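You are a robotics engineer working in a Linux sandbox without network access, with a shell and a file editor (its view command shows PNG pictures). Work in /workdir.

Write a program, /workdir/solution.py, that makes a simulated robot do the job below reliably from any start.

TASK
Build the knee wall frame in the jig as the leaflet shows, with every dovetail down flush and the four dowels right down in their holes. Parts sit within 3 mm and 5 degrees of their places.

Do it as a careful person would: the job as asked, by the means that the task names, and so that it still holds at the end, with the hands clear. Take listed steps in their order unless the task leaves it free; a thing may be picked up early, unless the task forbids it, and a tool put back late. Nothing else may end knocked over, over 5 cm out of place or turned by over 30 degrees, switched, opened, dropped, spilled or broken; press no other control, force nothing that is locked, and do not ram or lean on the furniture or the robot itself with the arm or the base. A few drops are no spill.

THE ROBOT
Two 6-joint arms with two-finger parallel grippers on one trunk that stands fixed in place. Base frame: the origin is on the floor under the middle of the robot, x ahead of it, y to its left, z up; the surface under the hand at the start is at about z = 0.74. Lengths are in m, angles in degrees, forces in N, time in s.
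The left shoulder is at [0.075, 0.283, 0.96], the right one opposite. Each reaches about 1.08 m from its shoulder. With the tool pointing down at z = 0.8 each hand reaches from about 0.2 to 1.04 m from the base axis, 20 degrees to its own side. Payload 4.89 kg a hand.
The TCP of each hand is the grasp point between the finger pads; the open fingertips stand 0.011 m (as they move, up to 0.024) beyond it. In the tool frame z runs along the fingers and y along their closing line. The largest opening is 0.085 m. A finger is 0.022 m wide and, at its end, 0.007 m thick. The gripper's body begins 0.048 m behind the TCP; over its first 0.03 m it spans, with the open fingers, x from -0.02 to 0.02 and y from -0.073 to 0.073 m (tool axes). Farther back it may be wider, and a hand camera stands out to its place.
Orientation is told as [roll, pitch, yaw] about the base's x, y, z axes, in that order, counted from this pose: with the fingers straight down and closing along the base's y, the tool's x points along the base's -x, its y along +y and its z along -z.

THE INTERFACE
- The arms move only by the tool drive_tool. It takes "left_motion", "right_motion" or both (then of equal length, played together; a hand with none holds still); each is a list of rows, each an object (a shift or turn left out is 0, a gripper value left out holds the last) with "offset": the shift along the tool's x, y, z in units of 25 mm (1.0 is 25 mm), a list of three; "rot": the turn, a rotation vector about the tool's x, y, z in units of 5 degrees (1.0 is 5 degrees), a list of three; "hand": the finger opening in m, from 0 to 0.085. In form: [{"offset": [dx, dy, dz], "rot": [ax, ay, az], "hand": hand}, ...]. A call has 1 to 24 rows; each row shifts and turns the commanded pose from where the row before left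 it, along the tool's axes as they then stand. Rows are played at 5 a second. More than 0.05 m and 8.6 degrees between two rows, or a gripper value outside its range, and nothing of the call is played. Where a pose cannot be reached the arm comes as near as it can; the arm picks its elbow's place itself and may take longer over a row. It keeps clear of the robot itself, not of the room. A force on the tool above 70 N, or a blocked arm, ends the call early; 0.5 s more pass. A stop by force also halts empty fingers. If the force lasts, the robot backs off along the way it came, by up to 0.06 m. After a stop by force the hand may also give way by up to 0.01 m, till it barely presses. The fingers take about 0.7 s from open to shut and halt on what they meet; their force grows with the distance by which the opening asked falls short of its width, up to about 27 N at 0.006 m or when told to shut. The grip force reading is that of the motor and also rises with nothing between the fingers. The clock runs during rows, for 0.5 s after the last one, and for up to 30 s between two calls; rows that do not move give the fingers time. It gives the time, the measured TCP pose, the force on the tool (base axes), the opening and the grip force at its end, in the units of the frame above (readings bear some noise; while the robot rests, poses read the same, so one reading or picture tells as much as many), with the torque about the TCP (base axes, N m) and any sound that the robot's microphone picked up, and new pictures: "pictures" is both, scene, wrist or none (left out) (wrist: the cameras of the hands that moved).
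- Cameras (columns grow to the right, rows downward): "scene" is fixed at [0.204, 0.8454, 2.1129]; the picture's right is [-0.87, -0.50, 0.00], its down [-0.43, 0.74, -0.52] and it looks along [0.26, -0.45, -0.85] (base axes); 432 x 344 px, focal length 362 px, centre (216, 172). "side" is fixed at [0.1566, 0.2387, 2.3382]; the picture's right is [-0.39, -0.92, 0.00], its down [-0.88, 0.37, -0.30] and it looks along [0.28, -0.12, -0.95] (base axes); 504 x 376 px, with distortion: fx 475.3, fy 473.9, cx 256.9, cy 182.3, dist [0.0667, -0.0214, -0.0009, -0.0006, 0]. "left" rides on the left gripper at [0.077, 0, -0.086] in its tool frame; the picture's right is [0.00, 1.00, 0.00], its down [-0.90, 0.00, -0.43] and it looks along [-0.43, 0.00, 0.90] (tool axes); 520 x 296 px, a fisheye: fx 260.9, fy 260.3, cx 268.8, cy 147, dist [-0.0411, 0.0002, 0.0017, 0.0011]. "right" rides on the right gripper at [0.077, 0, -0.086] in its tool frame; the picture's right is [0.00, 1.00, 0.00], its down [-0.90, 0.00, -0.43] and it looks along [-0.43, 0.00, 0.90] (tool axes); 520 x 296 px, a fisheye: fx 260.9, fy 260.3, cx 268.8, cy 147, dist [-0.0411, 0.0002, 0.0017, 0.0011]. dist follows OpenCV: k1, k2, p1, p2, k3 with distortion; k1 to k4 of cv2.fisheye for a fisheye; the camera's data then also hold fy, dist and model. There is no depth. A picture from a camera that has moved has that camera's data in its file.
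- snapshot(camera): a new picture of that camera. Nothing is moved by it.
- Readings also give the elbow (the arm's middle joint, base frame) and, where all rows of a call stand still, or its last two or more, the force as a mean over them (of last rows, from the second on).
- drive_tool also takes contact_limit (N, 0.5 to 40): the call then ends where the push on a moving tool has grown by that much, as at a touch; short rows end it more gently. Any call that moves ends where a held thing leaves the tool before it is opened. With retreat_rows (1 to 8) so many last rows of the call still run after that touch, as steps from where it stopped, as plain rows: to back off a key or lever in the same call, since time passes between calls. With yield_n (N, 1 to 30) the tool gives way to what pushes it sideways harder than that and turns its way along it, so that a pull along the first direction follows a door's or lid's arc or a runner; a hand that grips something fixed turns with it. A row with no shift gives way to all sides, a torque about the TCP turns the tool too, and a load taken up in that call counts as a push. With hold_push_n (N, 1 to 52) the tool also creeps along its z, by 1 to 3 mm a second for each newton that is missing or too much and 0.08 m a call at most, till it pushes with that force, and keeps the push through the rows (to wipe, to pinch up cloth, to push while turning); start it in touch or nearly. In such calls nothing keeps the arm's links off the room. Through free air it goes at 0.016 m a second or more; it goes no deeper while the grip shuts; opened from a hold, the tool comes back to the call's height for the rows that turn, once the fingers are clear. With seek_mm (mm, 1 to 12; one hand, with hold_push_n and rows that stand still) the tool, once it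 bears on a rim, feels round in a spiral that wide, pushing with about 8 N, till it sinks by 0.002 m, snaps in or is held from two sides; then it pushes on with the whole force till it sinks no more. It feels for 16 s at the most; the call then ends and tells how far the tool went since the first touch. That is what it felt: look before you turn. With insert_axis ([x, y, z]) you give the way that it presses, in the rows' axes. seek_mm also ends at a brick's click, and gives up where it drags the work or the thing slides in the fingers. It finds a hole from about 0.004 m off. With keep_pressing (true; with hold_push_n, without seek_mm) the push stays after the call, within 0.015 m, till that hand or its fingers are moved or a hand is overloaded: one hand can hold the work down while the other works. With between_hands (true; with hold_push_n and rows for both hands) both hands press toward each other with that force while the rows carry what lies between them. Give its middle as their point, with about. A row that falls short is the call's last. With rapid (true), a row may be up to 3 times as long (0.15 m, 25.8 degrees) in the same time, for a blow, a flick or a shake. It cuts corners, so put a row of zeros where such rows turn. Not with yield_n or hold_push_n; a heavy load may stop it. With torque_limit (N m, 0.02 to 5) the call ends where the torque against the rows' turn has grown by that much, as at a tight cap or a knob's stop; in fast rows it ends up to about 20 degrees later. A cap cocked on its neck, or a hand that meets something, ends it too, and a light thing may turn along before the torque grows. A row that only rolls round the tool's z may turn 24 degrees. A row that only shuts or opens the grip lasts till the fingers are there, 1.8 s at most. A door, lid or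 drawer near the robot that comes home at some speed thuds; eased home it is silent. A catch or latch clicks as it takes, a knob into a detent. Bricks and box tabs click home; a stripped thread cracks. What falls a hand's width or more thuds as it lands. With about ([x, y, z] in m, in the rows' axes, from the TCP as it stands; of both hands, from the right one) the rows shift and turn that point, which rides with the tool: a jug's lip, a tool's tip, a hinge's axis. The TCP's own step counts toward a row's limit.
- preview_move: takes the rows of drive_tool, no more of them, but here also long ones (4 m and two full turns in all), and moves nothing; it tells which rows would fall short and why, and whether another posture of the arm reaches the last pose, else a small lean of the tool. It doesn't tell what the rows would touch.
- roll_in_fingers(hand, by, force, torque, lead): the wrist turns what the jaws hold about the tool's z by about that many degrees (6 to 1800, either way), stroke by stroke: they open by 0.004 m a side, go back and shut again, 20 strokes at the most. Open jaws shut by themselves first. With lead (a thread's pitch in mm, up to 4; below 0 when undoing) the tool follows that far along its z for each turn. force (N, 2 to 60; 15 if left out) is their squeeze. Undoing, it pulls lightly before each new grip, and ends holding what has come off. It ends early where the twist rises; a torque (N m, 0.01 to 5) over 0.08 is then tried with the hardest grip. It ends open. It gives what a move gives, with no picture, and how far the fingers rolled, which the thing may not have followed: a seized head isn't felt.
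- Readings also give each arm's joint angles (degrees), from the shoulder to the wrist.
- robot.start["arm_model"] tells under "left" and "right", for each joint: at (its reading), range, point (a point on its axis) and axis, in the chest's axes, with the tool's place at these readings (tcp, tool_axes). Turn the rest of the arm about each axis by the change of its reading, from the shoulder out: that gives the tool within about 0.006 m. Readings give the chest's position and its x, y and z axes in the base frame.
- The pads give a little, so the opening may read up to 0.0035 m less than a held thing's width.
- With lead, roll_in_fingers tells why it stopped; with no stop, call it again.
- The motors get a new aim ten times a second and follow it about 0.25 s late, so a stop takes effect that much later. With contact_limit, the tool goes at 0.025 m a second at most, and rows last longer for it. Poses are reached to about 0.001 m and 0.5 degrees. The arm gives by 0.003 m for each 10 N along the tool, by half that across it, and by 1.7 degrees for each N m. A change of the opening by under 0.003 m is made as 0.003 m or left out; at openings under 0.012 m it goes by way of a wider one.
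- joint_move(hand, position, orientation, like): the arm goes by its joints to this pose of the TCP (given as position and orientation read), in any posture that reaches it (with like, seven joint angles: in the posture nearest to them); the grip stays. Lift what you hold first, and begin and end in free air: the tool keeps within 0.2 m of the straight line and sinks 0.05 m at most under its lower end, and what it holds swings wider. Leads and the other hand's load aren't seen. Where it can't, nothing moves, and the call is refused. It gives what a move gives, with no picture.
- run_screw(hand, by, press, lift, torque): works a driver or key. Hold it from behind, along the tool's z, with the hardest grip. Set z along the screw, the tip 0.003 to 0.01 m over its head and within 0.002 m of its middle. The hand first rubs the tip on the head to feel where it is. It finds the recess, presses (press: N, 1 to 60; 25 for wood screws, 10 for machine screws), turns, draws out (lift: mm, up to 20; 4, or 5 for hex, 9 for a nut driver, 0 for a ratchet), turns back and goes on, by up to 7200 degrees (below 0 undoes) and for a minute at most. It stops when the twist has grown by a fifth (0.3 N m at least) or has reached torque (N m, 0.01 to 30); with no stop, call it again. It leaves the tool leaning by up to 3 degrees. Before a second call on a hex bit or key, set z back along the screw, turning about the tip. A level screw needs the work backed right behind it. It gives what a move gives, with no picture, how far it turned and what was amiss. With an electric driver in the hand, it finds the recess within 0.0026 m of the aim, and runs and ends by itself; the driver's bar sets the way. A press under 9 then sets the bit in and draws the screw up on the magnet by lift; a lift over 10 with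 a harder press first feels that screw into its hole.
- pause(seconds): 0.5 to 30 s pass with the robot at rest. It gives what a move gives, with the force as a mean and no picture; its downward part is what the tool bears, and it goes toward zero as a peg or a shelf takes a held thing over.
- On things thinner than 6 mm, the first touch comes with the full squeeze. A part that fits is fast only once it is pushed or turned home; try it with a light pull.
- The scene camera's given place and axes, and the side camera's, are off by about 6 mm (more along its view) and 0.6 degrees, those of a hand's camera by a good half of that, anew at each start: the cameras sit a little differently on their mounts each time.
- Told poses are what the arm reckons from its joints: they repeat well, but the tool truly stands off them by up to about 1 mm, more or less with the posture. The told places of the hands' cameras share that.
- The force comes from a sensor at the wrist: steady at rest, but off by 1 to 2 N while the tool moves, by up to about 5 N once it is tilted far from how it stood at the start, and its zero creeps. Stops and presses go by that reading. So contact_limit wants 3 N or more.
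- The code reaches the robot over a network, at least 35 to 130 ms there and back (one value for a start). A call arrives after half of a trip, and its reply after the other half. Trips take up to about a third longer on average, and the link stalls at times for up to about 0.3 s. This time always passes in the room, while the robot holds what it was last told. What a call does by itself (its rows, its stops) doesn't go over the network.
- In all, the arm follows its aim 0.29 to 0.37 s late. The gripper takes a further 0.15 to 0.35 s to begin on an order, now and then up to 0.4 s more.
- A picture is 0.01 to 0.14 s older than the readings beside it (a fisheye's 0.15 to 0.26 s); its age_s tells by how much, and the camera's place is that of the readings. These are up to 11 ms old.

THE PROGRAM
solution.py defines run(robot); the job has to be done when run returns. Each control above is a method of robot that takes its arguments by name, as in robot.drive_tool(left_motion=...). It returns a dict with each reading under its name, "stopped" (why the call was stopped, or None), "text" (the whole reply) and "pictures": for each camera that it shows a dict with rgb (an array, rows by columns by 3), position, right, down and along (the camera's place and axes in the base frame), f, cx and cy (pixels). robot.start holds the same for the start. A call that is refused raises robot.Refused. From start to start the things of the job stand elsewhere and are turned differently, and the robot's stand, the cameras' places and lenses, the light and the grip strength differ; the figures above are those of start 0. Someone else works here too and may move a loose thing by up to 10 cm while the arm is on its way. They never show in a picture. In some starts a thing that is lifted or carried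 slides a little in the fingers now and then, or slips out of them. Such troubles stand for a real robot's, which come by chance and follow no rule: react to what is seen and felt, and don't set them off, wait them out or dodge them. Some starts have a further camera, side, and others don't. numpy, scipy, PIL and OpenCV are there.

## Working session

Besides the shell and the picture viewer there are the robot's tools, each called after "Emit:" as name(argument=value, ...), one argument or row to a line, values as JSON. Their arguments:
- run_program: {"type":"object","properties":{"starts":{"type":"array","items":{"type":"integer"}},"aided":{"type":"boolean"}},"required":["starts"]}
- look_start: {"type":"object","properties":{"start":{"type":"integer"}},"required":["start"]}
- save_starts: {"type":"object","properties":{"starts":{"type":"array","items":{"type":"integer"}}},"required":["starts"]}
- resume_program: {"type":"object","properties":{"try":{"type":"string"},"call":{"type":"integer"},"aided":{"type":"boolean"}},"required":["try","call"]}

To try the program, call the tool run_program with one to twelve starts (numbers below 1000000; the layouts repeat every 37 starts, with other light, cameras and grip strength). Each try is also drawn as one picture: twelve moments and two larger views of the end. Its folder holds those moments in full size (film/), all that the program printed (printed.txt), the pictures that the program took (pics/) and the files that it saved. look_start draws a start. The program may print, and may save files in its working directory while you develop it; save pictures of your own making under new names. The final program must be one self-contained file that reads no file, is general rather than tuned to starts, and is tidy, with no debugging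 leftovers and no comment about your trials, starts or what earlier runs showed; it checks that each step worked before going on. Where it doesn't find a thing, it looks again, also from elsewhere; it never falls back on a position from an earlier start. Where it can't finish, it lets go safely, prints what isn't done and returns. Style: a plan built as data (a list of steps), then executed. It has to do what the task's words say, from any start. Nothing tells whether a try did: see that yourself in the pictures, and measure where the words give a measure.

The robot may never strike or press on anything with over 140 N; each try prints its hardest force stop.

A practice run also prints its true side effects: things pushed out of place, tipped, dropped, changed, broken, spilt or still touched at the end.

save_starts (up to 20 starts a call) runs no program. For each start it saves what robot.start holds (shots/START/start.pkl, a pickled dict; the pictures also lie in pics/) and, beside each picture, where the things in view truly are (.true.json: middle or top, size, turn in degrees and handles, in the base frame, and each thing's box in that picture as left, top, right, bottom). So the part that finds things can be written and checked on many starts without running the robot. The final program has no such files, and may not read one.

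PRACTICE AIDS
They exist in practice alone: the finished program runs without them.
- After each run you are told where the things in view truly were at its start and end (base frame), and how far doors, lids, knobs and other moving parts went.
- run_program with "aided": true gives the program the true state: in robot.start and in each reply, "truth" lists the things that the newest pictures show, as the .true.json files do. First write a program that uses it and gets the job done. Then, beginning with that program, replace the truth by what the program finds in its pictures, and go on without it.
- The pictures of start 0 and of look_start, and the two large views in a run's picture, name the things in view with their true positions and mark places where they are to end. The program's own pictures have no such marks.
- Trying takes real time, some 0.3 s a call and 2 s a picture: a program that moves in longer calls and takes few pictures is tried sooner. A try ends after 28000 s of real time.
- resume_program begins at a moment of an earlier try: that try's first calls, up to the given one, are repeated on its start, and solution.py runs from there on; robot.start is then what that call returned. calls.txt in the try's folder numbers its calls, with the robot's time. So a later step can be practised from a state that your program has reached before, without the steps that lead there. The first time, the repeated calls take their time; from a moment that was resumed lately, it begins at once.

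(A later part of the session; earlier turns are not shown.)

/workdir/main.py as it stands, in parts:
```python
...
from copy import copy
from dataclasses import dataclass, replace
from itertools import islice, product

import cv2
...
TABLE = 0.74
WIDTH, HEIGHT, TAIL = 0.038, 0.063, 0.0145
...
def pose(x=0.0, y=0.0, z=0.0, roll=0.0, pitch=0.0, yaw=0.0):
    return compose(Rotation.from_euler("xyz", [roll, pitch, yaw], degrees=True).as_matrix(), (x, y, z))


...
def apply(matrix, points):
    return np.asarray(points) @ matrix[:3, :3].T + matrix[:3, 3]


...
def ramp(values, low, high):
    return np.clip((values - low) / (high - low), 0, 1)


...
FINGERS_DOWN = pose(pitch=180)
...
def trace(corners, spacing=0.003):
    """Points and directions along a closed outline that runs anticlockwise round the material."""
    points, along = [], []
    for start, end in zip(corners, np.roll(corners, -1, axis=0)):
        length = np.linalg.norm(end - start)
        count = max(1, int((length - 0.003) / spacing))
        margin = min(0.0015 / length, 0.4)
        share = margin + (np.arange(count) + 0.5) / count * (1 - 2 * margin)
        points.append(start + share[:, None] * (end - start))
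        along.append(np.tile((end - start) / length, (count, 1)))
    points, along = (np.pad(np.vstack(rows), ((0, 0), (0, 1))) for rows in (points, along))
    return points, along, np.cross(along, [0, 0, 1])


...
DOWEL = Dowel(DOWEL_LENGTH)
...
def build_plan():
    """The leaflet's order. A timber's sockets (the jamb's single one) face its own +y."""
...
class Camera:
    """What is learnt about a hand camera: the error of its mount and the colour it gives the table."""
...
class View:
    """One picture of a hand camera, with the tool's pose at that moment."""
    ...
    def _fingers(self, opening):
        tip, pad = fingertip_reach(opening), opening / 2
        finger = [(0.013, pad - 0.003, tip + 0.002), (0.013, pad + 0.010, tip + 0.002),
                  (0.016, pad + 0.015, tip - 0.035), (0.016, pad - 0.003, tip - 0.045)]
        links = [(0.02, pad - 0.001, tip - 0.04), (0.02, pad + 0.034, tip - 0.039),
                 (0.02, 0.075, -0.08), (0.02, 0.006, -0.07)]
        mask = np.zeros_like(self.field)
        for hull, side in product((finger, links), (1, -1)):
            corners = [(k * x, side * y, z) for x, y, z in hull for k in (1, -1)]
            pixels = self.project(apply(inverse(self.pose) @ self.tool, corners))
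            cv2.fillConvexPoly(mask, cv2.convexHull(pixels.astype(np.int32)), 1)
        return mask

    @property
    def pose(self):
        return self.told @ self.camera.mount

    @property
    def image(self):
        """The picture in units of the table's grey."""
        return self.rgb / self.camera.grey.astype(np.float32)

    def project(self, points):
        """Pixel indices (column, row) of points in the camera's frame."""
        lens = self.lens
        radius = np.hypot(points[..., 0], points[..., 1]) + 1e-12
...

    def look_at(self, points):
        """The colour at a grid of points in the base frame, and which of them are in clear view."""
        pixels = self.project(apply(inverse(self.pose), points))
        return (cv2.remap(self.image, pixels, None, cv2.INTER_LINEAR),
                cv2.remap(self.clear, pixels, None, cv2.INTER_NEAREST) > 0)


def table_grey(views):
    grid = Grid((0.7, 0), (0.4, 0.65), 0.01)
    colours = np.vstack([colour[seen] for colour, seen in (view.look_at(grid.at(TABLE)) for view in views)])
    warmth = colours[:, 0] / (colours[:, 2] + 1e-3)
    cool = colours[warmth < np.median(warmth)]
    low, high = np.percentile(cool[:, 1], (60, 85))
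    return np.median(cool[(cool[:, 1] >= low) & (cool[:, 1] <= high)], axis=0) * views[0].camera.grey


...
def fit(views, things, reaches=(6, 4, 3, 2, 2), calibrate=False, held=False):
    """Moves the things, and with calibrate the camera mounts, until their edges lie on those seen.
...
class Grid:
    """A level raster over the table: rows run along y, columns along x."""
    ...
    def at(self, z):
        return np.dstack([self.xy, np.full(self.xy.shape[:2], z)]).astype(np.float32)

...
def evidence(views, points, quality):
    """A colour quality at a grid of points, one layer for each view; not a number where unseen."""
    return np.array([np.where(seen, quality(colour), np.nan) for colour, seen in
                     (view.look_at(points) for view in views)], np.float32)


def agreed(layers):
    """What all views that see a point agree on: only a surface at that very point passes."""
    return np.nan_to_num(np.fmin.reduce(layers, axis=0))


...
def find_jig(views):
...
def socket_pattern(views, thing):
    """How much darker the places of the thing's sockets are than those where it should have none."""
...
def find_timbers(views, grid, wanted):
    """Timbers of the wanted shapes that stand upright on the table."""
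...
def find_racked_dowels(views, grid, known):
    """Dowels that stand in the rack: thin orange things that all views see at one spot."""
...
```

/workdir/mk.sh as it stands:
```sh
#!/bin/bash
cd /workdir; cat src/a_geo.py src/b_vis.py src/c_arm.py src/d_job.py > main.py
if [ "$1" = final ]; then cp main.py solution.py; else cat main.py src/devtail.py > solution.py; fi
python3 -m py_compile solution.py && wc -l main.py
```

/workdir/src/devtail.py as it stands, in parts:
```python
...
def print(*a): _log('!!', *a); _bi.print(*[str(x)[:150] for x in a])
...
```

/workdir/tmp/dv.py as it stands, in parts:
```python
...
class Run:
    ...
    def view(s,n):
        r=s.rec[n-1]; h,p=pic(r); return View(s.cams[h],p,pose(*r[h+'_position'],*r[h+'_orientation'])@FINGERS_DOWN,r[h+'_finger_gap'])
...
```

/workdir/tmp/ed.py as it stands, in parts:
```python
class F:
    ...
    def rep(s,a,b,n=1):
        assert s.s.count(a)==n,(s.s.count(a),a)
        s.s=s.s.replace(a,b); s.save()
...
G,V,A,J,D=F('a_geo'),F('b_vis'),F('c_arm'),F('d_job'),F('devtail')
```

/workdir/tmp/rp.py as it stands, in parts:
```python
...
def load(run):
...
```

```bash
cd /workdir; for s in 18 21 23 25; do echo "--- $s"; grep -n -E '^(==|!!|   (SITE|found|truth|ROLL|SLIDE)|cpu)' runs/012_start$s/log.txt | cut -c1-260; done
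```

```text
--- 18
62:== wall plate at (+0.181, +0.000) in the jig
87:== wall plate at (-0.181, +0.000) in the jig
114:== end stud at (+0.000, -0.221) in the jig
115:   SITE [544.6 329.6 815.0]
131:   found  unknown [576.2 603.8 796.4 836.8 210.1 792.5 767.9 190.1 852.6 703.5 570.7 762.7 770.6 322.2 843.5 653.5 529.6 823.9] missing ['end stud']
132:   SITE [576.2 603.8 796.4]
148:   found  unknown [771.9 369.3 834.5 848.1 336.8 782.2] missing ['end stud']
149:   SITE [836.8 210.1 792.5]
165:   found  unknown [691.5 495.6 841.6] missing ['end stud']
166:   SITE [544.6 -30.4 815.0]
184:   found  unknown [537.2 -234.4 803.6 835.2 109.1 790.7 761.7 -15.9 854.7 836.7 -52.3 794.0] missing ['end stud']
185:   SITE [537.2 -234.4 803.6]
201:   found end s[581.3 -227.8 803.0][0.0 -0.0 -179.5][0.99 1.00] unknown [] missing []
226:== end stud at (+0.000, +0.221) in the jig
252:== jamb stud at (+0.000, -0.101) in the jig
279:== jamb stud at (+0.000, +0.101) in the jig
306:== nogging at (+0.000, -0.161) in the jig
332:== nogging at (+0.000, +0.161) in the jig
359:== hatch rail at (+0.088, +0.000) in the jig
383:== hatch rail at (-0.088, +0.000) in the jig
408:== jack stud at (+0.135, +0.000) in the jig
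439:== jack stud at (-0.135, +0.000) in the jig
466:== dowel at (-0.188, -0.161) in the jig
494:== dowel at (+0.188, -0.161) in the jig
523:== dowel at (+0.188, +0.161) in the jig
550:== dowel at (-0.188, +0.161) in the jig
579:!! The frame is built and dowelled.
580:cpu 83
--- 21
62:== wall plate at (+0.181, +0.000) in the jig
76:!! Setback: the right arm was stopped: stopped in row 5 (right hand): the held thing left the tool; the commanded pose is now the measured one.
79:== wall plate at (+0.181, +0.000) in the jig
80:   SITE [653.5 -309.5 887.2]
96:   found wall /side[653.4 -352.2 778.0][0.0 0.0 -179.5][0.93 0.99] unknown [] missing []
97:   SLIDE
108:   SITE [651.6 -324.8 778.0]
124:   found wall /side[651.5 -326.7 778.0][0.0 0.0 -173.1][0.94 0.98] unknown [] missing []
152:   SITE [624.8 -107.5 788.6]
169:   found wall /side[626.1 -108.0 790.0][0.0 -0.0 -59.8][0.93 0.99] unknown [] missing []
170:   ROLL
189:   SITE [587.3 -155.8 799.3]
205:   found wall [582.4 -133.6 815.0][-0.0 0.0 120.1][0.99 0.99] unknown [] missing []
230:== wall plate at (-0.181, +0.000) in the jig
255:== end stud at (+0.000, -0.221) in the jig
282:== end stud at (+0.000, +0.221) in the jig
307:== jamb stud at (+0.000, -0.101) in the jig
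334:== jamb stud at (+0.000, +0.101) in the jig
362:== nogging at (+0.000, -0.161) in the jig
387:== nogging at (+0.000, +0.161) in the jig
414:== hatch rail at (+0.088, +0.000) in the jig
440:== hatch rail at (-0.088, +0.000) in the jig
466:== jack stud at (+0.135, +0.000) in the jig
494:== jack stud at (-0.135, +0.000) in the jig
519:== dowel at (-0.188, -0.161) in the jig
546:== dowel at (+0.188, -0.161) in the jig
583:== dowel at (+0.188, +0.161) in the jig
612:== dowel at (-0.188, +0.161) in the jig
640:!! The frame is built and dowelled.
641:cpu 109
--- 23
62:== wall plate at (+0.181, +0.000) in the jig
87:== wall plate at (-0.181, +0.000) in the jig
112:== end stud at (+0.000, -0.221) in the jig
140:== end stud at (+0.000, +0.221) in the jig
166:== jamb stud at (+0.000, -0.101) in the jig
194:== jamb stud at (+0.000, +0.101) in the jig
222:== nogging at (+0.000, -0.161) in the jig
230:!! Setback: the fingers met something on the way to the nogging.
231:== nogging at (+0.000, -0.161) in the jig
232:   SITE [814.3 -384.5 803.0]
248:   found noggi[888.7 -388.5 803.0][0.0 -0.0 -37.7][0.94 1.00] unknown [601.0 -103.0 831.7] missing []
276:== nogging at (+0.000, +0.161) in the jig
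304:== hatch rail at (+0.088, +0.000) in the jig
329:== hatch rail at (-0.088, +0.000) in the jig
354:== jack stud at (+0.135, +0.000) in the jig
379:== jack stud at (-0.135, +0.000) in the jig
405:== dowel at (-0.188, -0.161) in the jig
432:== dowel at (+0.188, -0.161) in the jig
466:== dowel at (+0.188, +0.161) in the jig
494:== dowel at (-0.188, +0.161) in the jig
524:!! The frame is built and dowelled.
525:cpu 54
--- 25
62:== wall plate at (+0.181, +0.000) in the jig
87:== wall plate at (-0.181, +0.000) in the jig
112:== end stud at (+0.000, -0.221) in the jig
128:!! Setback: the right arm was stopped: stopped in row 22 (right hand): the held thing left the tool; the commanded pose is now the measured one.
131:== end stud at (+0.000, -0.221) in the jig
132:   SITE [566.0 -249.0 889.9]
148:   found end s/side[551.8 -293.0 788.5][-0.9 -3.4 117.0][0.96 0.92] unknown [] missing []
178:   SITE [500.0 -158.3 788.9]
194:   found end s/side[500.2 -161.2 790.0][0.0 -0.0 89.7][0.97 0.96] unknown [] missing []
195:   ROLL
212:   SITE [558.0 -186.2 799.0]
228:   found end s[551.7 -162.0 815.0][0.0 -0.0 -90.5][0.98 0.98] unknown [] missing []
254:== end stud at (+0.000, +0.221) in the jig
279:== jamb stud at (+0.000, -0.101) in the jig
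307:== jamb stud at (+0.000, +0.101) in the jig
333:== nogging at (+0.000, -0.161) in the jig
358:== nogging at (+0.000, +0.161) in the jig
384:== hatch rail at (+0.088, +0.000) in the jig
409:== hatch rail at (-0.088, +0.000) in the jig
434:== jack stud at (+0.135, +0.000) in the jig
447:!! Setback: the left arm was stopped: stopped in row 12 (left hand): the held thing left the tool; the commanded pose is now the measured one.
450:== jack stud at (+0.135, +0.000) in the jig
451:   SITE [699.5 257.3 888.4]
468:   found jack [698.5 321.1 803.0][-0.0 -0.0 40.8][1.00 1.00] unknown [448.1 -5.1 764.9] missing []
495:== jack stud at (-0.135, +0.000) in the jig
522:== dowel at (-0.188, -0.161) in the jig
551:== dowel at (+0.188, -0.161) in the jig
578:== dowel at (+0.188, +0.161) in the jig
603:== dowel at (-0.188, +0.161) in the jig
614:!! Setback: the right arm was stopped: stopped in row 4 (right hand): the held thing left the tool; the commanded pose is now the measured one.
617:== dowel at (-0.188, +0.161) in the jig
623:   SITE [846.5 -108.1 907.5]
639:   found dowel[845.4 -109.0 810.0][0.0 -0.0 -0.0][1.00 1.00] unknown [] missing []
665:!! The frame is built and dowelled.
666:cpu 94
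```

```bash
cd /workdir; ls -l --time-style=full-iso runs/012_start*/log.txt runs/012_start*/film.png; cat tmp/dv.py tmp/rp.py; ls runs/012_start22/pics | head -30; du -sh runs
```

```text
-rw-r--r-- 1 agent agent 1437448 1970-01-01 00:00:00.000000000 +0000 runs/012_start15/film.png
-rw-r--r-- 1 agent agent   46103 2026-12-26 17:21:25.814287593 +0000 runs/012_start15/log.txt
-rw-r--r-- 1 agent agent 1483612 1970-01-01 00:00:00.000000000 +0000 runs/012_start18/film.png
-rw-r--r-- 1 agent agent   50536 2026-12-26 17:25:09.026377492 +0000 runs/012_start18/log.txt
-rw-r--r-- 1 agent agent 1600680 1970-01-01 00:00:00.000000000 +0000 runs/012_start19/film.png
-rw-r--r-- 1 agent agent   44839 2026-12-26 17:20:56.622563049 +0000 runs/012_start19/log.txt
-rw-r--r-- 1 agent agent 1454838 1970-01-01 00:00:00.000000000 +0000 runs/012_start20/film.png
-rw-r--r-- 1 agent agent   45610 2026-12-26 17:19:59.091661447 +0000 runs/012_start20/log.txt
-rw-r--r-- 1 agent agent 1518010 1970-01-01 00:00:00.000000000 +0000 runs/012_start21/film.png
-rw-r--r-- 1 agent agent   58190 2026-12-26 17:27:30.758957257 +0000 runs/012_start21/log.txt
-rw-r--r-- 1 agent agent 1627234 1970-01-01 00:00:00.000000000 +0000 runs/012_start22/film.png
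-rw-r--r-- 1 agent agent  222574 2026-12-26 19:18:10.697458740 +0000 runs/012_start22/log.txt
-rw-r--r-- 1 agent agent 1545639 1970-01-01 00:00:00.000000000 +0000 runs/012_start23/film.png
-rw-r--r-- 1 agent agent   47960 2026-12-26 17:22:22.562971098 +0000 runs/012_start23/log.txt
-rw-r--r-- 1 agent agent 1480721 1970-01-01 00:00:00.000000000 +0000 runs/012_start25/film.png
-rw-r--r-- 1 agent agent   59936 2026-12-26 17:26:21.162680162 +0000 runs/012_start25/log.txt
import sys; sys.path.insert(0,'/workdir/tmp')
exec(open('/workdir/main.py').read())
from rp import *
class Run:
    def __init__(s,run):
        s.st,s.rec=load(run); s.log=open(f'/workdir/runs/{run}/log.txt').read()
        L=[l for l in s.log.split('\n') if 'calib' in l][-1]
        s.cams={h:Camera(twisted(np.array(m.split(),float)*[1e-3,1e-3,1e-3,1,1,1]),np.ones(3)) for h,m in zip(('right','left'),re.findall(r"'\[(.*?)\]'",L))}
        j=re.findall(r"\[(.*?)\]",L); s.jig=pose(*np.array(j[0].split(),float)/1e3,*np.array(j[1].split(),float))
        s.n=[k+1 for k,r in enumerate(s.rec) if isinstance(r,dict) and r['pictures']]
        for h,c in s.cams.items(): c.grey=table_grey([s.view(n) for n in s.n if h in s.rec[n-1]['pictures']][:7] if 0 else [s.view(n) for n in [n for n in s.n if h in s.rec[n-1]['pictures']][:7]])
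    def view(s,n):
        r=s.rec[n-1]; h,p=pic(r); return View(s.cams[h],p,pose(*r[h+'_position'],*r[h+'_orientation'])@FINGERS_DOWN,r[h+'_finger_gap'])
    def site(s,i):
        L=s.log.split('SITE')[i+1].split('DROP')[0]
        return [s.view(int(x)) for x in re.findall(r'#(\d+) pic',L)]
def rect(v,P,hx,hy,res=0.00025):
    g=Grid((0,0),(hx,hy),res); pts=apply(P,g.at(0)).astype(np.float32)
    px=v.project(apply(inverse(v.pose),pts)); im=cv2.remap(v.rgb,px,None,cv2.INTER_CUBIC)
    for k in range(-20,21):
        c=int(round((k*0.01+hx)/res)); r=int(round((k*0.01+hy)/res))
        if 0<=c<im.shape[1]: im[:6,c]=(255,0,0); im[-6:,c]=(255,0,0)
        if 0<=r<im.shape[0]: im[r,:6]=(255,0,0); im[r,-6:]=(255,0,0)
    return im[::-1]
import pickle,glob,re,numpy as np
from PIL import Image
def load(run):
    d=f'/workdir/runs/{run}'
    st,rec=pickle.load(open(d+'/rec.pkl','rb'))
    files=sorted([f for f in glob.glob(d+'/pics/*.png') if not f.split('/')[-1].startswith('000')],key=lambda f:int(f.split('/')[-1].split('_')[0]))
    k=0
    for r in rec:
        if isinstance(r,dict):
            for h,p in r['pictures'].items():
                assert files[k].endswith(h+'.png'),(files[k],h)
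                p['file']=files[k]; k+=1
    return st,rec
def pic(r):
    h,p=list(r['pictures'].items())[0]
    p['rgb']=np.array(Image.open(p['file']).convert('RGB')); return h,p
if __name__=='__main__':
    import sys
    from mont import mont
    st,rec=load(sys.argv[1])
    mont([pic(rec[int(n)-1])[1]['file'] for n in sys.argv[4:]],'/workdir/tmp/m.png',int(sys.argv[2]),float(sys.argv[3]),0)
000_left.json
000_left.png
000_right.json
000_right.png
000_scene.json
000_scene.png
000_side.json
000_side.png
004_right.json
004_right.png
006_right.json
006_right.png
009_right.json
009_right.png
011_right.json
011_right.png
014_right.json
014_right.png
016_right.json
016_right.png
019_right.json
019_right.png
023_right.json
023_right.png
028_right.json
028_right.png
032_right.json
032_right.png
037_right.json
037_right.png
1.5G	runs
```

```bash
cd /workdir; cat > tmp/u1.py <<'E'
exec(open('/workdir/tmp/dv.py').read())
ims=[]
for run in sys.argv[1:]:
    R=Run(run); views=[R.view(n) for n in R.n[:22]]
    print(run,{h:c.grey.round(0) for h,c in R.cams.items()})
    grid = Grid((0.72, 0.03), (0.5, 0.87))
    top=TABLE+HEIGHT
    layer=agreed(evidence(views,grid.at(top),woodiness))
    ims.append((layer[::-1]*255).astype(np.uint8))
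    for v in (views[1],views[2],views[12],views[13]):
        pass
cv2.imwrite('/workdir/tmp/m2.png',np.hstack(ims))
E
python3 tmp/u1.py 012_start22 012_start18 012_start15; python3 tmp/rp.py 012_start22 3 1 4 6 9 11 14 16
```

```text
012_start22 {'right': array([174., 177., 184.]), 'left': array([167., 168., 173.])}
012_start18 {'right': array([116., 119., 121.]), 'left': array([136., 131., 131.])}
012_start15 {'right': array([121., 119., 113.]), 'left': array([121., 119., 112.])}Traceback (most recent call last):
  File "/workdir/tmp/rp.py", line 21, in <module>
    mont([pic(rec[int(n)-1])[1]['file'] for n in sys.argv[4:]],'/workdir/tmp/m.png',int(sys.argv[2]),float(sys.argv[3]),0)
          ~~~^^^^^^^^^^^^^^^
  File "/workdir/tmp/rp.py", line 15, in pic
    h,p=list(r['pictures'].items())[0]
        ~~~~~~~~~~~~~~~~~~~~~~~~~~~^^^
IndexError: list index out of range
```

View /workdir/tmp/m2.png

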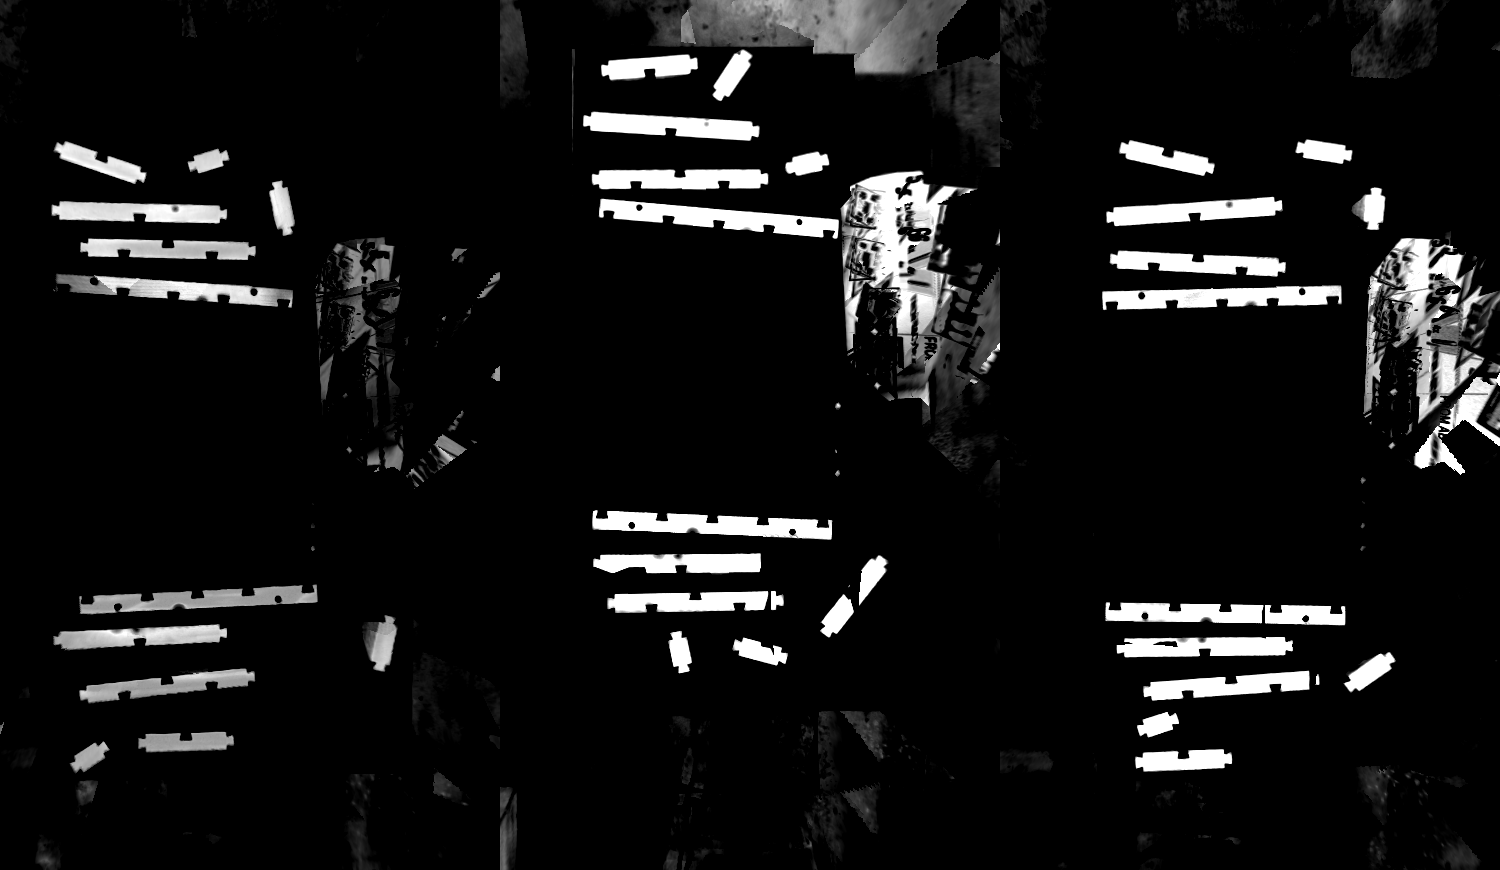

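View /workdir/tmp/m.png

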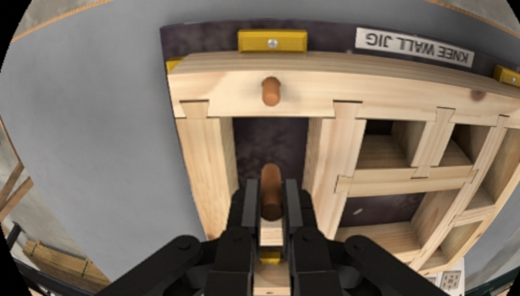

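```bash
cd /workdir; cat > tmp/u2.py <<'E'
exec(open('/workdir/tmp/dv.py').read())
R=Run(sys.argv[1]); idx=[int(a) for a in sys.argv[2:]]
ims=[R.view(R.n[i]).rgb for i in idx]
while len(ims)%3: ims.append(ims[0]*0)
cv2.imwrite('/workdir/tmp/m.png',np.vstack([np.hstack(ims[k:k+3]) for k in range(0,len(ims),3)])[...,::-1])
E
python3 tmp/u2.py 012_start22 1 2 4; cp tmp/m.png tmp/m2.png; python3 tmp/u2.py 012_start18 0 1 2 3 4 5 6 7 10; python3 -c "
import cv2,numpy as np
cv2.imwrite('/workdir/tmp/m.png',np.vstack([cv2.imread('/workdir/tmp/m2.png'),cv2.imread('/workdir/tmp/m.png')]))"
```

```text
(no output)
```

View /workdir/tmp/m.png

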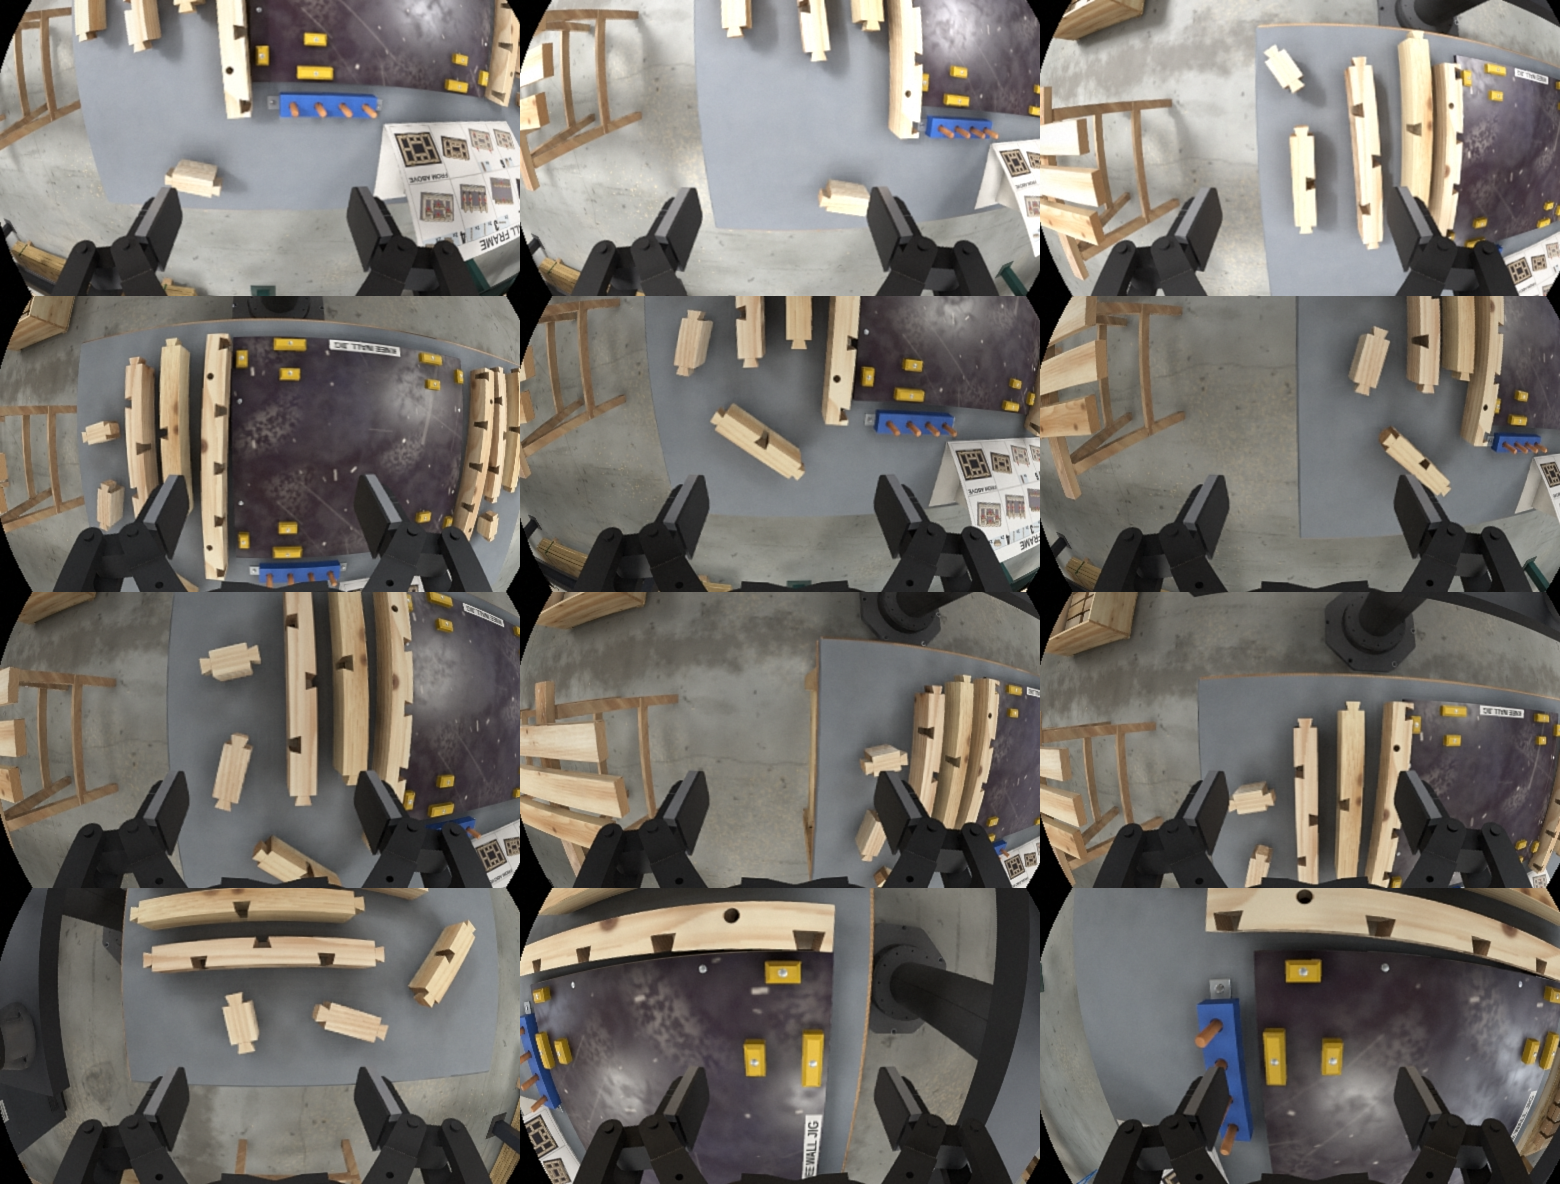

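```bash
cd /workdir; ls shots | tr '\n' ' '; cat > tmp/u3.py <<'E'
exec(open('/workdir/tmp/dv.py').read())
import os
for run in sorted(os.listdir('/workdir/runs')):
    if run[:3] not in ('008','012','011','010'): continue
    try: R=Run(run)
    except Exception as e: print(run,'ERR'); continue
    views=[R.view(n) for n in R.n[:22]]
    st=[l for l in R.log.split('\n') if 'stock' in l][0]
    P=[(m[0],pose(*np.array(m[1].split(),float)/1e3,*np.array(m[2].split(),float))) for m in re.findall(r"(\w[\w ]{4})\[(.*?)\]\[(.*?)\]\[",st)]
    out=[]
    for h,c in R.cams.items():
        vs=[v for v in views if v.camera is c][:7]
        pts=np.array([apply(p,[(x,0,0) for x in (-0.02,-0.01,0.01,0.02)]) for n,p in P if n!='dowel'],np.float32)
        col=np.vstack([cl[s] for cl,s in (v.look_at(pts) for v in vs)])
        w=col[:,0]-0.4*col[:,2]
        out.append(f"{c.grey.round(0)} wood {np.median(col*c.grey,axis=0).round(0)} w {np.percentile(w,(5,50)).round(2)}")
    print(run,' | '.join(out))
E
python3 tmp/u3.py
```

```text
0 1 10 11 12 13 14 15 16 17 18 19 2 20 21 22 23 24 25 26 27 28 29 3 30 31 32 33 34 35 36 4 5 6 7 8 9 Traceback (most recent call last):
  File "/workdir/tmp/u3.py", line 9, in <module>
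    P=[(m[0],pose(*np.array(m[1].split(),float)/1e3,*np.array(m[2].split(),float))) for m in re.findall(r"(\w[\w ]{4})\[(.*?)\]\[(.*?)\]\[",st)]
                                                     ~~~~~~~~^^^^^^^^^^^^^^^^^^^^
ValueError: could not convert string to float: '177.3];'
```

```bash
cd /workdir; sed -i 's|re.findall(r"(\\w\[\\w \]{4})\\\[(.\*?)\\\]\\\[(.\*?)\\\]\\\[",st)|re.findall(r"([a-z][a-z ]{4})\\[([^]]*)\\]\\[([^]]*)\\]",st)|' tmp/u3.py; grep -n findall tmp/u3.py | cut -c100-250; python3 tmp/u3.py
```

```text
indall(r"([a-z][a-z ]{4})\[([^]]*)\]\[([^]]*)\]",st)]
008_start1 [150. 148. 144.] wood [247. 220. 177.] w [1.1  1.15] | [137. 143. 143.] wood [231. 210. 170.] w [1.1  1.22]
008_start10 [133. 135. 135.] wood [228. 204. 168.] w [1.08 1.23] | [141. 144. 141.] wood [239. 210. 164.] w [1.1  1.21]
008_start11 [127. 132. 137.] wood [219. 196. 166.] w [1.14 1.24] | [115. 121. 124.] wood [198. 176. 144.] w [1.15 1.26]
008_start12 [121. 123. 127.] wood [222. 194. 162.] w [1.18 1.32] | [115. 118. 121.] wood [211. 185. 150.] w [1.19 1.34]
008_start13 [131. 143. 146.] wood [251. 237. 199.] w [1.21 1.34] | [103. 110. 113.] wood [203. 183. 146.] w [1.22 1.46]
008_start14 [128. 126. 125.] wood [224. 195. 159.] w [1.13 1.26] | [132. 144. 151.] wood [225. 207. 174.] w [1.09 1.23]
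008_start2 [122. 133. 139.] wood [223. 211. 178.] w [1.19 1.33] | [128. 137. 144.] wood [226. 207. 172.] w [1.11 1.28]
008_start4 [119. 120. 124.] wood [212. 184. 151.] w [1.17 1.31] | [127. 128. 130.] wood [234. 200. 157.] w [1.07 1.34]
008_start5 [123. 125. 121.] wood [217. 192. 152.] w [1.19 1.26] | [114. 121. 121.] wood [203. 185. 152.] w [1.15 1.28]
008_start7 [145. 149. 149.] wood [241. 218. 178.] w [1.11 1.19] | [130. 132. 130.] wood [228. 199. 157.] w [1.11 1.26]
008_start8 [124. 130. 135.] wood [215. 198. 170.] w [1.18 1.24] | [116. 123. 128.] wood [212. 191. 160.] w [1.15 1.33]
008_start9 [153. 154. 162.] wood [246. 223. 196.] w [1.04 1.1 ] | [163. 169. 180.] wood [253. 234. 199.] w [1.01 1.09]
010_start11 [127. 132. 137.] wood [219. 198. 165.] w [1.15 1.24] | [115. 121. 124.] wood [198. 176. 143.] w [1.14 1.26]
010_start14 [128. 126. 125.] wood [223. 193. 160.] w [1.14 1.26] | [133. 144. 151.] wood [225. 209. 174.] w [1.08 1.23]
010_start7 [145. 149. 149.] wood [243. 219. 179.] w [1.12 1.19] | [129. 130. 129.] wood [225. 198. 155.] w [1.1  1.26]
010_start8 [123. 130. 135.] wood [214. 197. 168.] w [1.18 1.24] | [116. 122. 128.] wood [213. 192. 161.] w [1.16 1.33]
011_start11 [127. 132. 137.] wood [220. 199. 167.] w [1.15 1.25] | [115. 121. 124.] wood [199. 177. 144.] w [1.14 1.27]
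011_start7 [145. 149. 149.] wood [243. 219. 179.] w [1.13 1.19] | [129. 131. 129.] wood [228. 199. 156.] w [1.11 1.26]
011_start8 [124. 130. 135.] wood [215. 197. 167.] w [1.17 1.24] | [116. 122. 128.] wood [213. 192. 160.] w [1.18 1.33]
012_start15 [121. 119. 113.] wood [219. 189. 148.] w [1.16 1.31] | [121. 119. 112.] wood [212. 182. 139.] w [1.15 1.26]
012_start18 [116. 119. 121.] wood [214. 191. 158.] w [1.19 1.32] | [136. 131. 131.] wood [252. 216. 175.] w [1.2  1.29]
012_start19 [153. 153. 141.] wood [253. 235. 185.] w [1.02 1.11] | [136. 137. 128.] wood [226. 201. 156.] w [1.05 1.17]
012_start20 [128. 131. 134.] wood [227. 200. 165.] w [1.2  1.28] | [118. 122. 124.] wood [203. 178. 142.] w [1.12 1.24]
012_start21 [140. 139. 134.] wood [242. 212. 169.] w [1.06 1.23] | [125. 127. 126.] wood [219. 189. 147.] w [1.17 1.27]
012_start22 [174. 177. 184.] wood [254. 250. 214.] w [0.92 1.  ] | [167. 168. 173.] wood [251. 228. 189.] w [0.99 1.05]
012_start23 [160. 167. 171.] wood [254. 249. 212.] w [1.03 1.09] | [129. 134. 138.] wood [217. 194. 161.] w [1.06 1.22]
012_start25 [135. 139. 144.] wood [230. 203. 171.] w [1.14 1.22] | [108. 113. 119.] wood [201. 178. 151.] w [1.21 1.37]
```

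Emit:
save_starts(
  starts=[5000,5001,5002,5003,5004,5005,5006,5007,5008,5009,5010,5011,5012,5013,5014,5015,5016,5017,5018,5019],
)

```text
shots/5000: start.pkl, pics/000_scene.true.json, pics/000_right.true.json, pics/000_left.true.json, pics/000_side.true.json
shots/5001: start.pkl, pics/000_scene.true.json, pics/000_right.true.json, pics/000_left.true.json, pics/000_side.true.json
shots/5002: start.pkl, pics/000_scene.true.json, pics/000_right.true.json, pics/000_left.true.json, pics/000_side.true.json
shots/5003: start.pkl, pics/000_scene.true.json, pics/000_right.true.json, pics/000_left.true.json, pics/000_side.true.json
shots/5004: start.pkl, pics/000_scene.true.json, pics/000_right.true.json, pics/000_left.true.json, pics/000_side.true.json
shots/5005: start.pkl, pics/000_scene.true.json, pics/000_right.true.json, pics/000_left.true.json, pics/000_side.true.json
shots/5006: start.pkl, pics/000_scene.true.json, pics/000_right.true.json, pics/000_left.true.json, pics/000_side.true.json
shots/5007: start.pkl, pics/000_scene.true.json, pics/000_right.true.json, pics/000_left.true.json, pics/000_side.true.json
shots/5008: start.pkl, pics/000_scene.true.json, pics/000_right.true.json, pics/000_left.true.json, pics/000_side.true.json
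shots/5009: start.pkl, pics/000_scene.true.json, pics/000_right.true.json, pics/000_left.true.json, pics/000_side.true.json
shots/5010: start.pkl, pics/000_scene.true.json, pics/000_right.true.json, pics/000_left.true.json, pics/000_side.true.json
shots/5011: start.pkl, pics/000_scene.true.json, pics/000_right.true.json, pics/000_left.true.json, pics/000_side.true.json
shots/5012: start.pkl, pics/000_scene.true.json, pics/000_right.true.json, pics/000_left.true.json, pics/000_side.true.json
shots/5013: start.pkl, pics/000_scene.true.json, pics/000_right.true.json, pics/000_left.true.json, pics/000_side.true.json
shots/5014: start.pkl, pics/000_scene.true.json, pics/000_right.true.json, pics/000_left.true.json, pics/000_side.true.json
shots/5015: start.pkl, pics/000_scene.true.json, pics/000_right.true.json, pics/000_left.true.json, pics/000_side.true.json
shots/5016: start.pkl, pics/000_scene.true.json, pics/000_right.true.json, pics/000_left.true.json, pics/000_side.true.json
shots/5017: start.pkl, pics/000_scene.true.json, pics/000_right.true.json, pics/000_left.true.json, pics/000_side.true.json
shots/5018: start.pkl, pics/000_scene.true.json, pics/000_right.true.json, pics/000_left.true.json, pics/000_side.true.json
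shots/5019: start.pkl, pics/000_scene.true.json, pics/000_right.true.json, pics/000_left.true.json, pics/000_side.true.json
```

```bash
cd /workdir; cat > tmp/u4.py <<'E'
exec(open('/workdir/tmp/dv.py').read())
import os
res=[]
for s in sorted(os.listdir('/workdir/shots'),key=int):
    st=pickle.load(open(f'/workdir/shots/{s}/start.pkl','rb'))
    for h in ('right','left'):
        v=View(Camera(np.eye(4),np.ones(3)),st['pictures'][h],pose(*st[h+'_position'],*st[h+'_orientation'])@FINGERS_DOWN,0.085)
        g=Grid((0.65,0),(0.2,0.6),0.004); c,m=v.look_at(g.at(TABLE)); c=c[m]
        w=c[:,0]/(c[:,2]+1e-3); cool=c[w<np.percentile(w,35)]
        res.append((np.percentile(cool[:,1],75),s,h,v.rgb))
res.sort(key=lambda r:r[0]); print([(int(r[0]),r[1]+r[2][0]) for r in res[:8]],[(int(r[0]),r[1]+r[2][0]) for r in res[-14:]])
ims=[r[3] for r in res[:3]+res[-6:]]
cv2.imwrite('/workdir/tmp/m.png',np.vstack([np.hstack(ims[k:k+3]) for k in range(0,len(ims),3)])[...,::-1])
E
python3 tmp/u4.py
```

```text
[(57, '30l'), (59, '5018l'), (59, '24r'), (61, '32l'), (64, '27l'), (68, '15r'), (69, '31l'), (69, '13l')] [(138, '22r'), (140, '1r'), (141, '5009r'), (142, '5012r'), (143, '28r'), (144, '33l'), (146, '5000r'), (146, '35r'), (149, '5011r'), (149, '9l'), (150, '29r'), (151, '33r'), (157, '9r'), (166, '23r')]
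```

View /workdir/tmp/m.png

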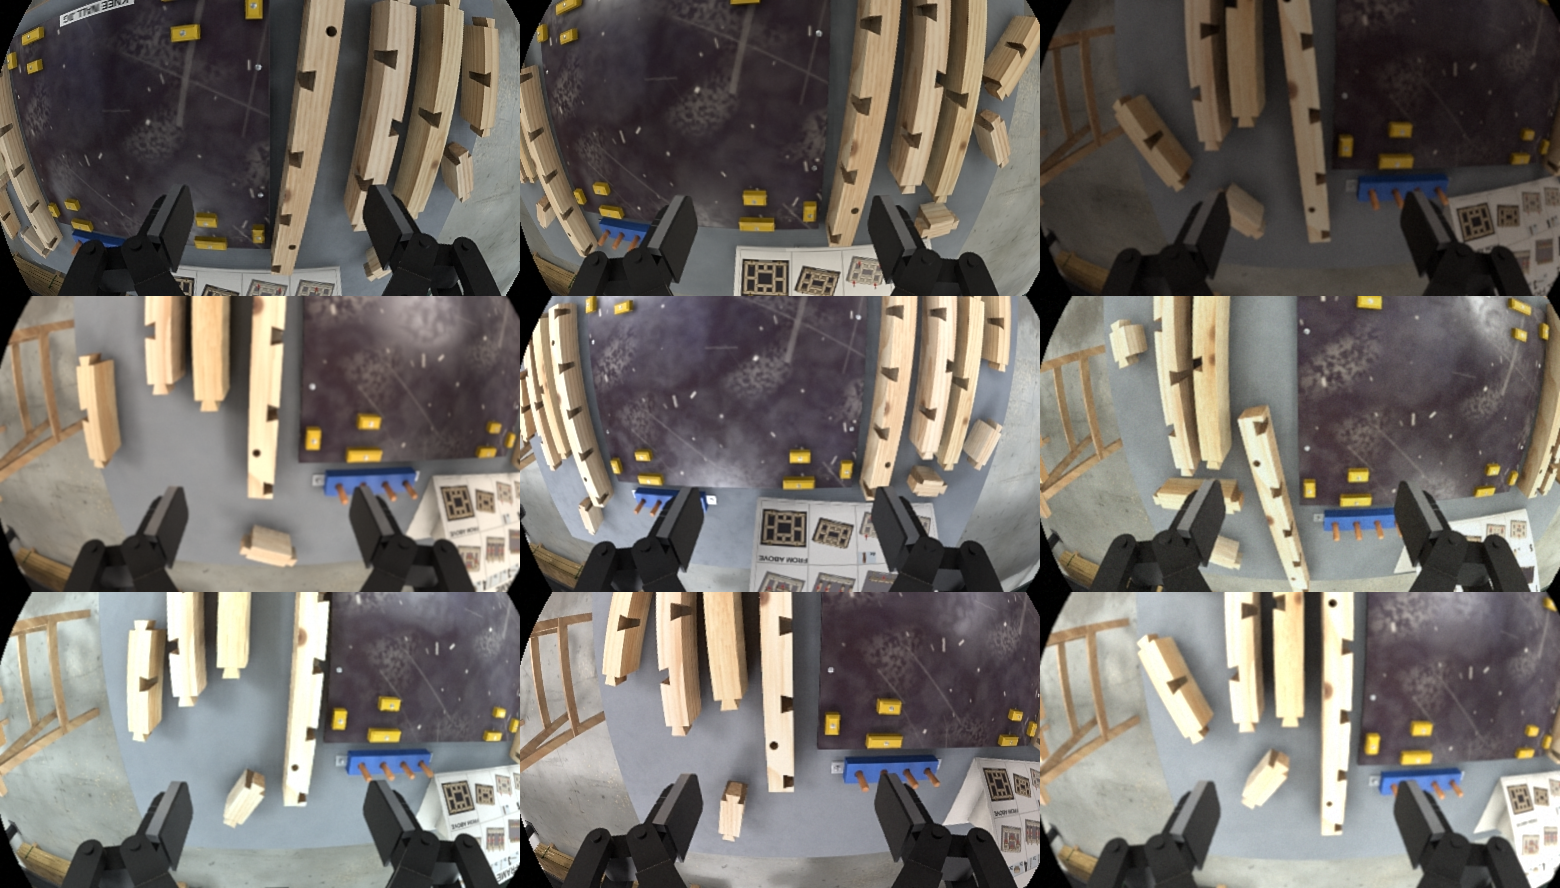

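```bash
cd /workdir; cat tmp/ed.py; cat > tmp/e1.py <<'E'
exec(open('/workdir/tmp/ed.py').read())
G.rep("from dataclasses import dataclass, replace\n","from dataclasses import dataclass, replace\nfrom functools import cached_property\n")
V.rep("""                 (0.02, 0.075, -0.08), (0.02, 0.006, -0.07)]
""","""                 (0.02, 0.075, -0.08), (0.02, 0.006, -0.07)]
        palm = [(0.023, 0, -0.044), (0.023, 0.04, -0.044), (0.023, 0.04, -0.07), (0.023, 0, -0.07)]
""")
V.rep("product((finger, links), (1, -1))","product((finger, links, palm), (1, -1))")
V.rep('''    @property
    def image(self):
        """The picture in units of the table's grey."""
        return self.rgb / self.camera.grey.astype(np.float32)
''','''    @cached_property
    def image(self):
        """The picture in units of the table's grey. Where bright wood is clipped, its blue tells the rest."""
        image = self.rgb / self.camera.grey
        lost = np.maximum(image[..., 2:] * (1.43, 1.23, 1) - image, 0)
        return (image + lost * ramp(self.rgb.astype(float), 240, 254)).astype(np.float32)
''')
V.rep('''    def look_at(self, points):''','''    def look_at(self, points, raw=False):''')
V.rep("cv2.remap(self.image, pixels, None, cv2.INTER_LINEAR),\n","cv2.remap(self.rgb if raw else self.image, pixels, None, cv2.INTER_LINEAR),\n")
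V.rep("(view.look_at(grid.at(TABLE)) for view in views)])","(view.look_at(grid.at(TABLE), raw=True) for view in views)])")
V.rep(", axis=0) * views[0].camera.grey",", axis=0)")
V.rep('''    """What all views that see a point agree on: only a surface at that very point passes."""
    return np.nan_to_num(np.fmin.reduce(layers, axis=0))''','''    """What the views that see a point agree on, but for one in many: only a surface at that very point passes."""
    ranked = np.sort(layers, axis=0)
    return np.nan_to_num(np.where(np.isfinite(layers).sum(axis=0) > 4, ranked[1], ranked[0]))''')
E
python3 tmp/e1.py; ./mk.sh; cat > tmp/u5.py <<'E'
exec(open('/workdir/tmp/dv.py').read())
import os,time
for run in sorted(os.listdir('/workdir/runs')):
    if not any(run.startswith(a) for a in sys.argv[1:]): continue
    try: R=Run(run)
    except Exception as e: print(run,'ERR',e); continue
    views=[R.view(n) for n in R.n[:22]]; t0=time.time()
    for c in R.cams.values(): c.mount=np.eye(4)
    jig=find_jig(views[:7]); fit(views,[jig],(12,8,8,6,4,3,2),calibrate=True)
    grid=Grid((0.72,0.03),(0.5,0.87))
    T=find_timbers(views,grid,[s.shape for s in build_plan() if s.shape is not DOWEL])
    fit(views,[jig]+T,(4,3,2,2,2),calibrate=True)
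    D=find_racked_dowels(views,grid,T)
    print(run,len(T),len(D),'jig',(jig.pose[:2,3]*1000).round(1),np.round(jig.support,2),'min sup',np.min([t.support for t in T],axis=0).round(2),np.min([t.support for t in D],axis=0).round(2),'pattern',round(min(socket_pattern(views,t) for t in T),2),round(time.time()-t0))
E
python3 tmp/u5.py 012 006 008_start9 008_start13
```

```text
class F:
    def __init__(s,n): s.p=f'/workdir/src/{n}.py'; s.s=open(s.p).read()
    def rep(s,a,b,n=1):
        assert s.s.count(a)==n,(s.s.count(a),a)
        s.s=s.s.replace(a,b); s.save()
    def between(s,a,b,new):
        assert s.s.count(a)==1,a
        i=s.s.index(a); j=s.s.index(b,i); s.s=s.s[:i]+new+s.s[j:]; s.save()
    def save(s): open(s.p,'w').write(s.s)
G,V,A,J,D=F('a_geo'),F('b_vis'),F('c_arm'),F('d_job'),F('devtail')
1703 main.py
006_start10 ERR [Errno 2] No such file or directory: '/workdir/runs/006_start10/rec.pkl'
006_start14 ERR [Errno 2] No such file or directory: '/workdir/runs/006_start14/rec.pkl'
006_start16 ERR [Errno 2] No such file or directory: '/workdir/runs/006_start16/rec.pkl'
006_start17 ERR [Errno 2] No such file or directory: '/workdir/runs/006_start17/rec.pkl'
006_start24 ERR [Errno 2] No such file or directory: '/workdir/runs/006_start24/rec.pkl'
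006_start29 ERR [Errno 2] No such file or directory: '/workdir/runs/006_start29/rec.pkl'
006_start3 ERR [Errno 2] No such file or directory: '/workdir/runs/006_start3/rec.pkl'
006_start33 ERR [Errno 2] No such file or directory: '/workdir/runs/006_start33/rec.pkl'
006_start34 ERR [Errno 2] No such file or directory: '/workdir/runs/006_start34/rec.pkl'
006_start36 ERR [Errno 2] No such file or directory: '/workdir/runs/006_start36/rec.pkl'
006_start4 ERR [Errno 2] No such file or directory: '/workdir/runs/006_start4/rec.pkl'
006_start6 ERR [Errno 2] No such file or directory: '/workdir/runs/006_start6/rec.pkl'
008_start13 12 4 jig [ 6.252e+02 -4.000e-01] [0.9 0.9] min sup [0.8  0.95] [0.92 0.93] pattern 0.72 21
008_start9 12 4 jig [524.8  49.5] [0.92 0.92] min sup [0.96 0.98] [0.93 0.79] pattern 0.71 12
012_start15 12 4 jig [ 6.749e+02 -1.000e-01] [0.9  0.88] min sup [0.96 0.97] [0.94 0.98] pattern 0.75 12
012_start18 12 4 jig [624.6 149.6] [0.88 0.88] min sup [0.95 0.97] [0.94 0.96] pattern 0.71 12
012_start19 12 4 jig [6.758e+02 5.000e-01] [0.91 0.88] min sup [0.96 0.91] [0.94 1.  ] pattern 0.71 12
012_start20 12 4 jig [ 5.75e+02 -1.00e-01] [0.9  0.85] min sup [0.95 0.98] [0.91 0.94] pattern 0.76 10
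012_start21 12 4 jig [6.255e+02 3.000e-01] [0.92 0.89] min sup [0.96 0.97] [0.93 0.97] pattern 0.71 13
012_start22 12 4 jig [5.755e+02 1.000e-01] [0.9  0.85] min sup [0.92 0.96] [0.92 0.9 ] pattern 0.69 12
012_start23 12 4 jig [574.8  49.4] [0.92 0.86] min sup [0.95 0.95] [0.92 0.87] pattern 0.76 11
012_start25 12 4 jig [575.1   0. ] [0.9  0.83] min sup [0.96 0.98] [0.93 0.95] pattern 0.77 12
```

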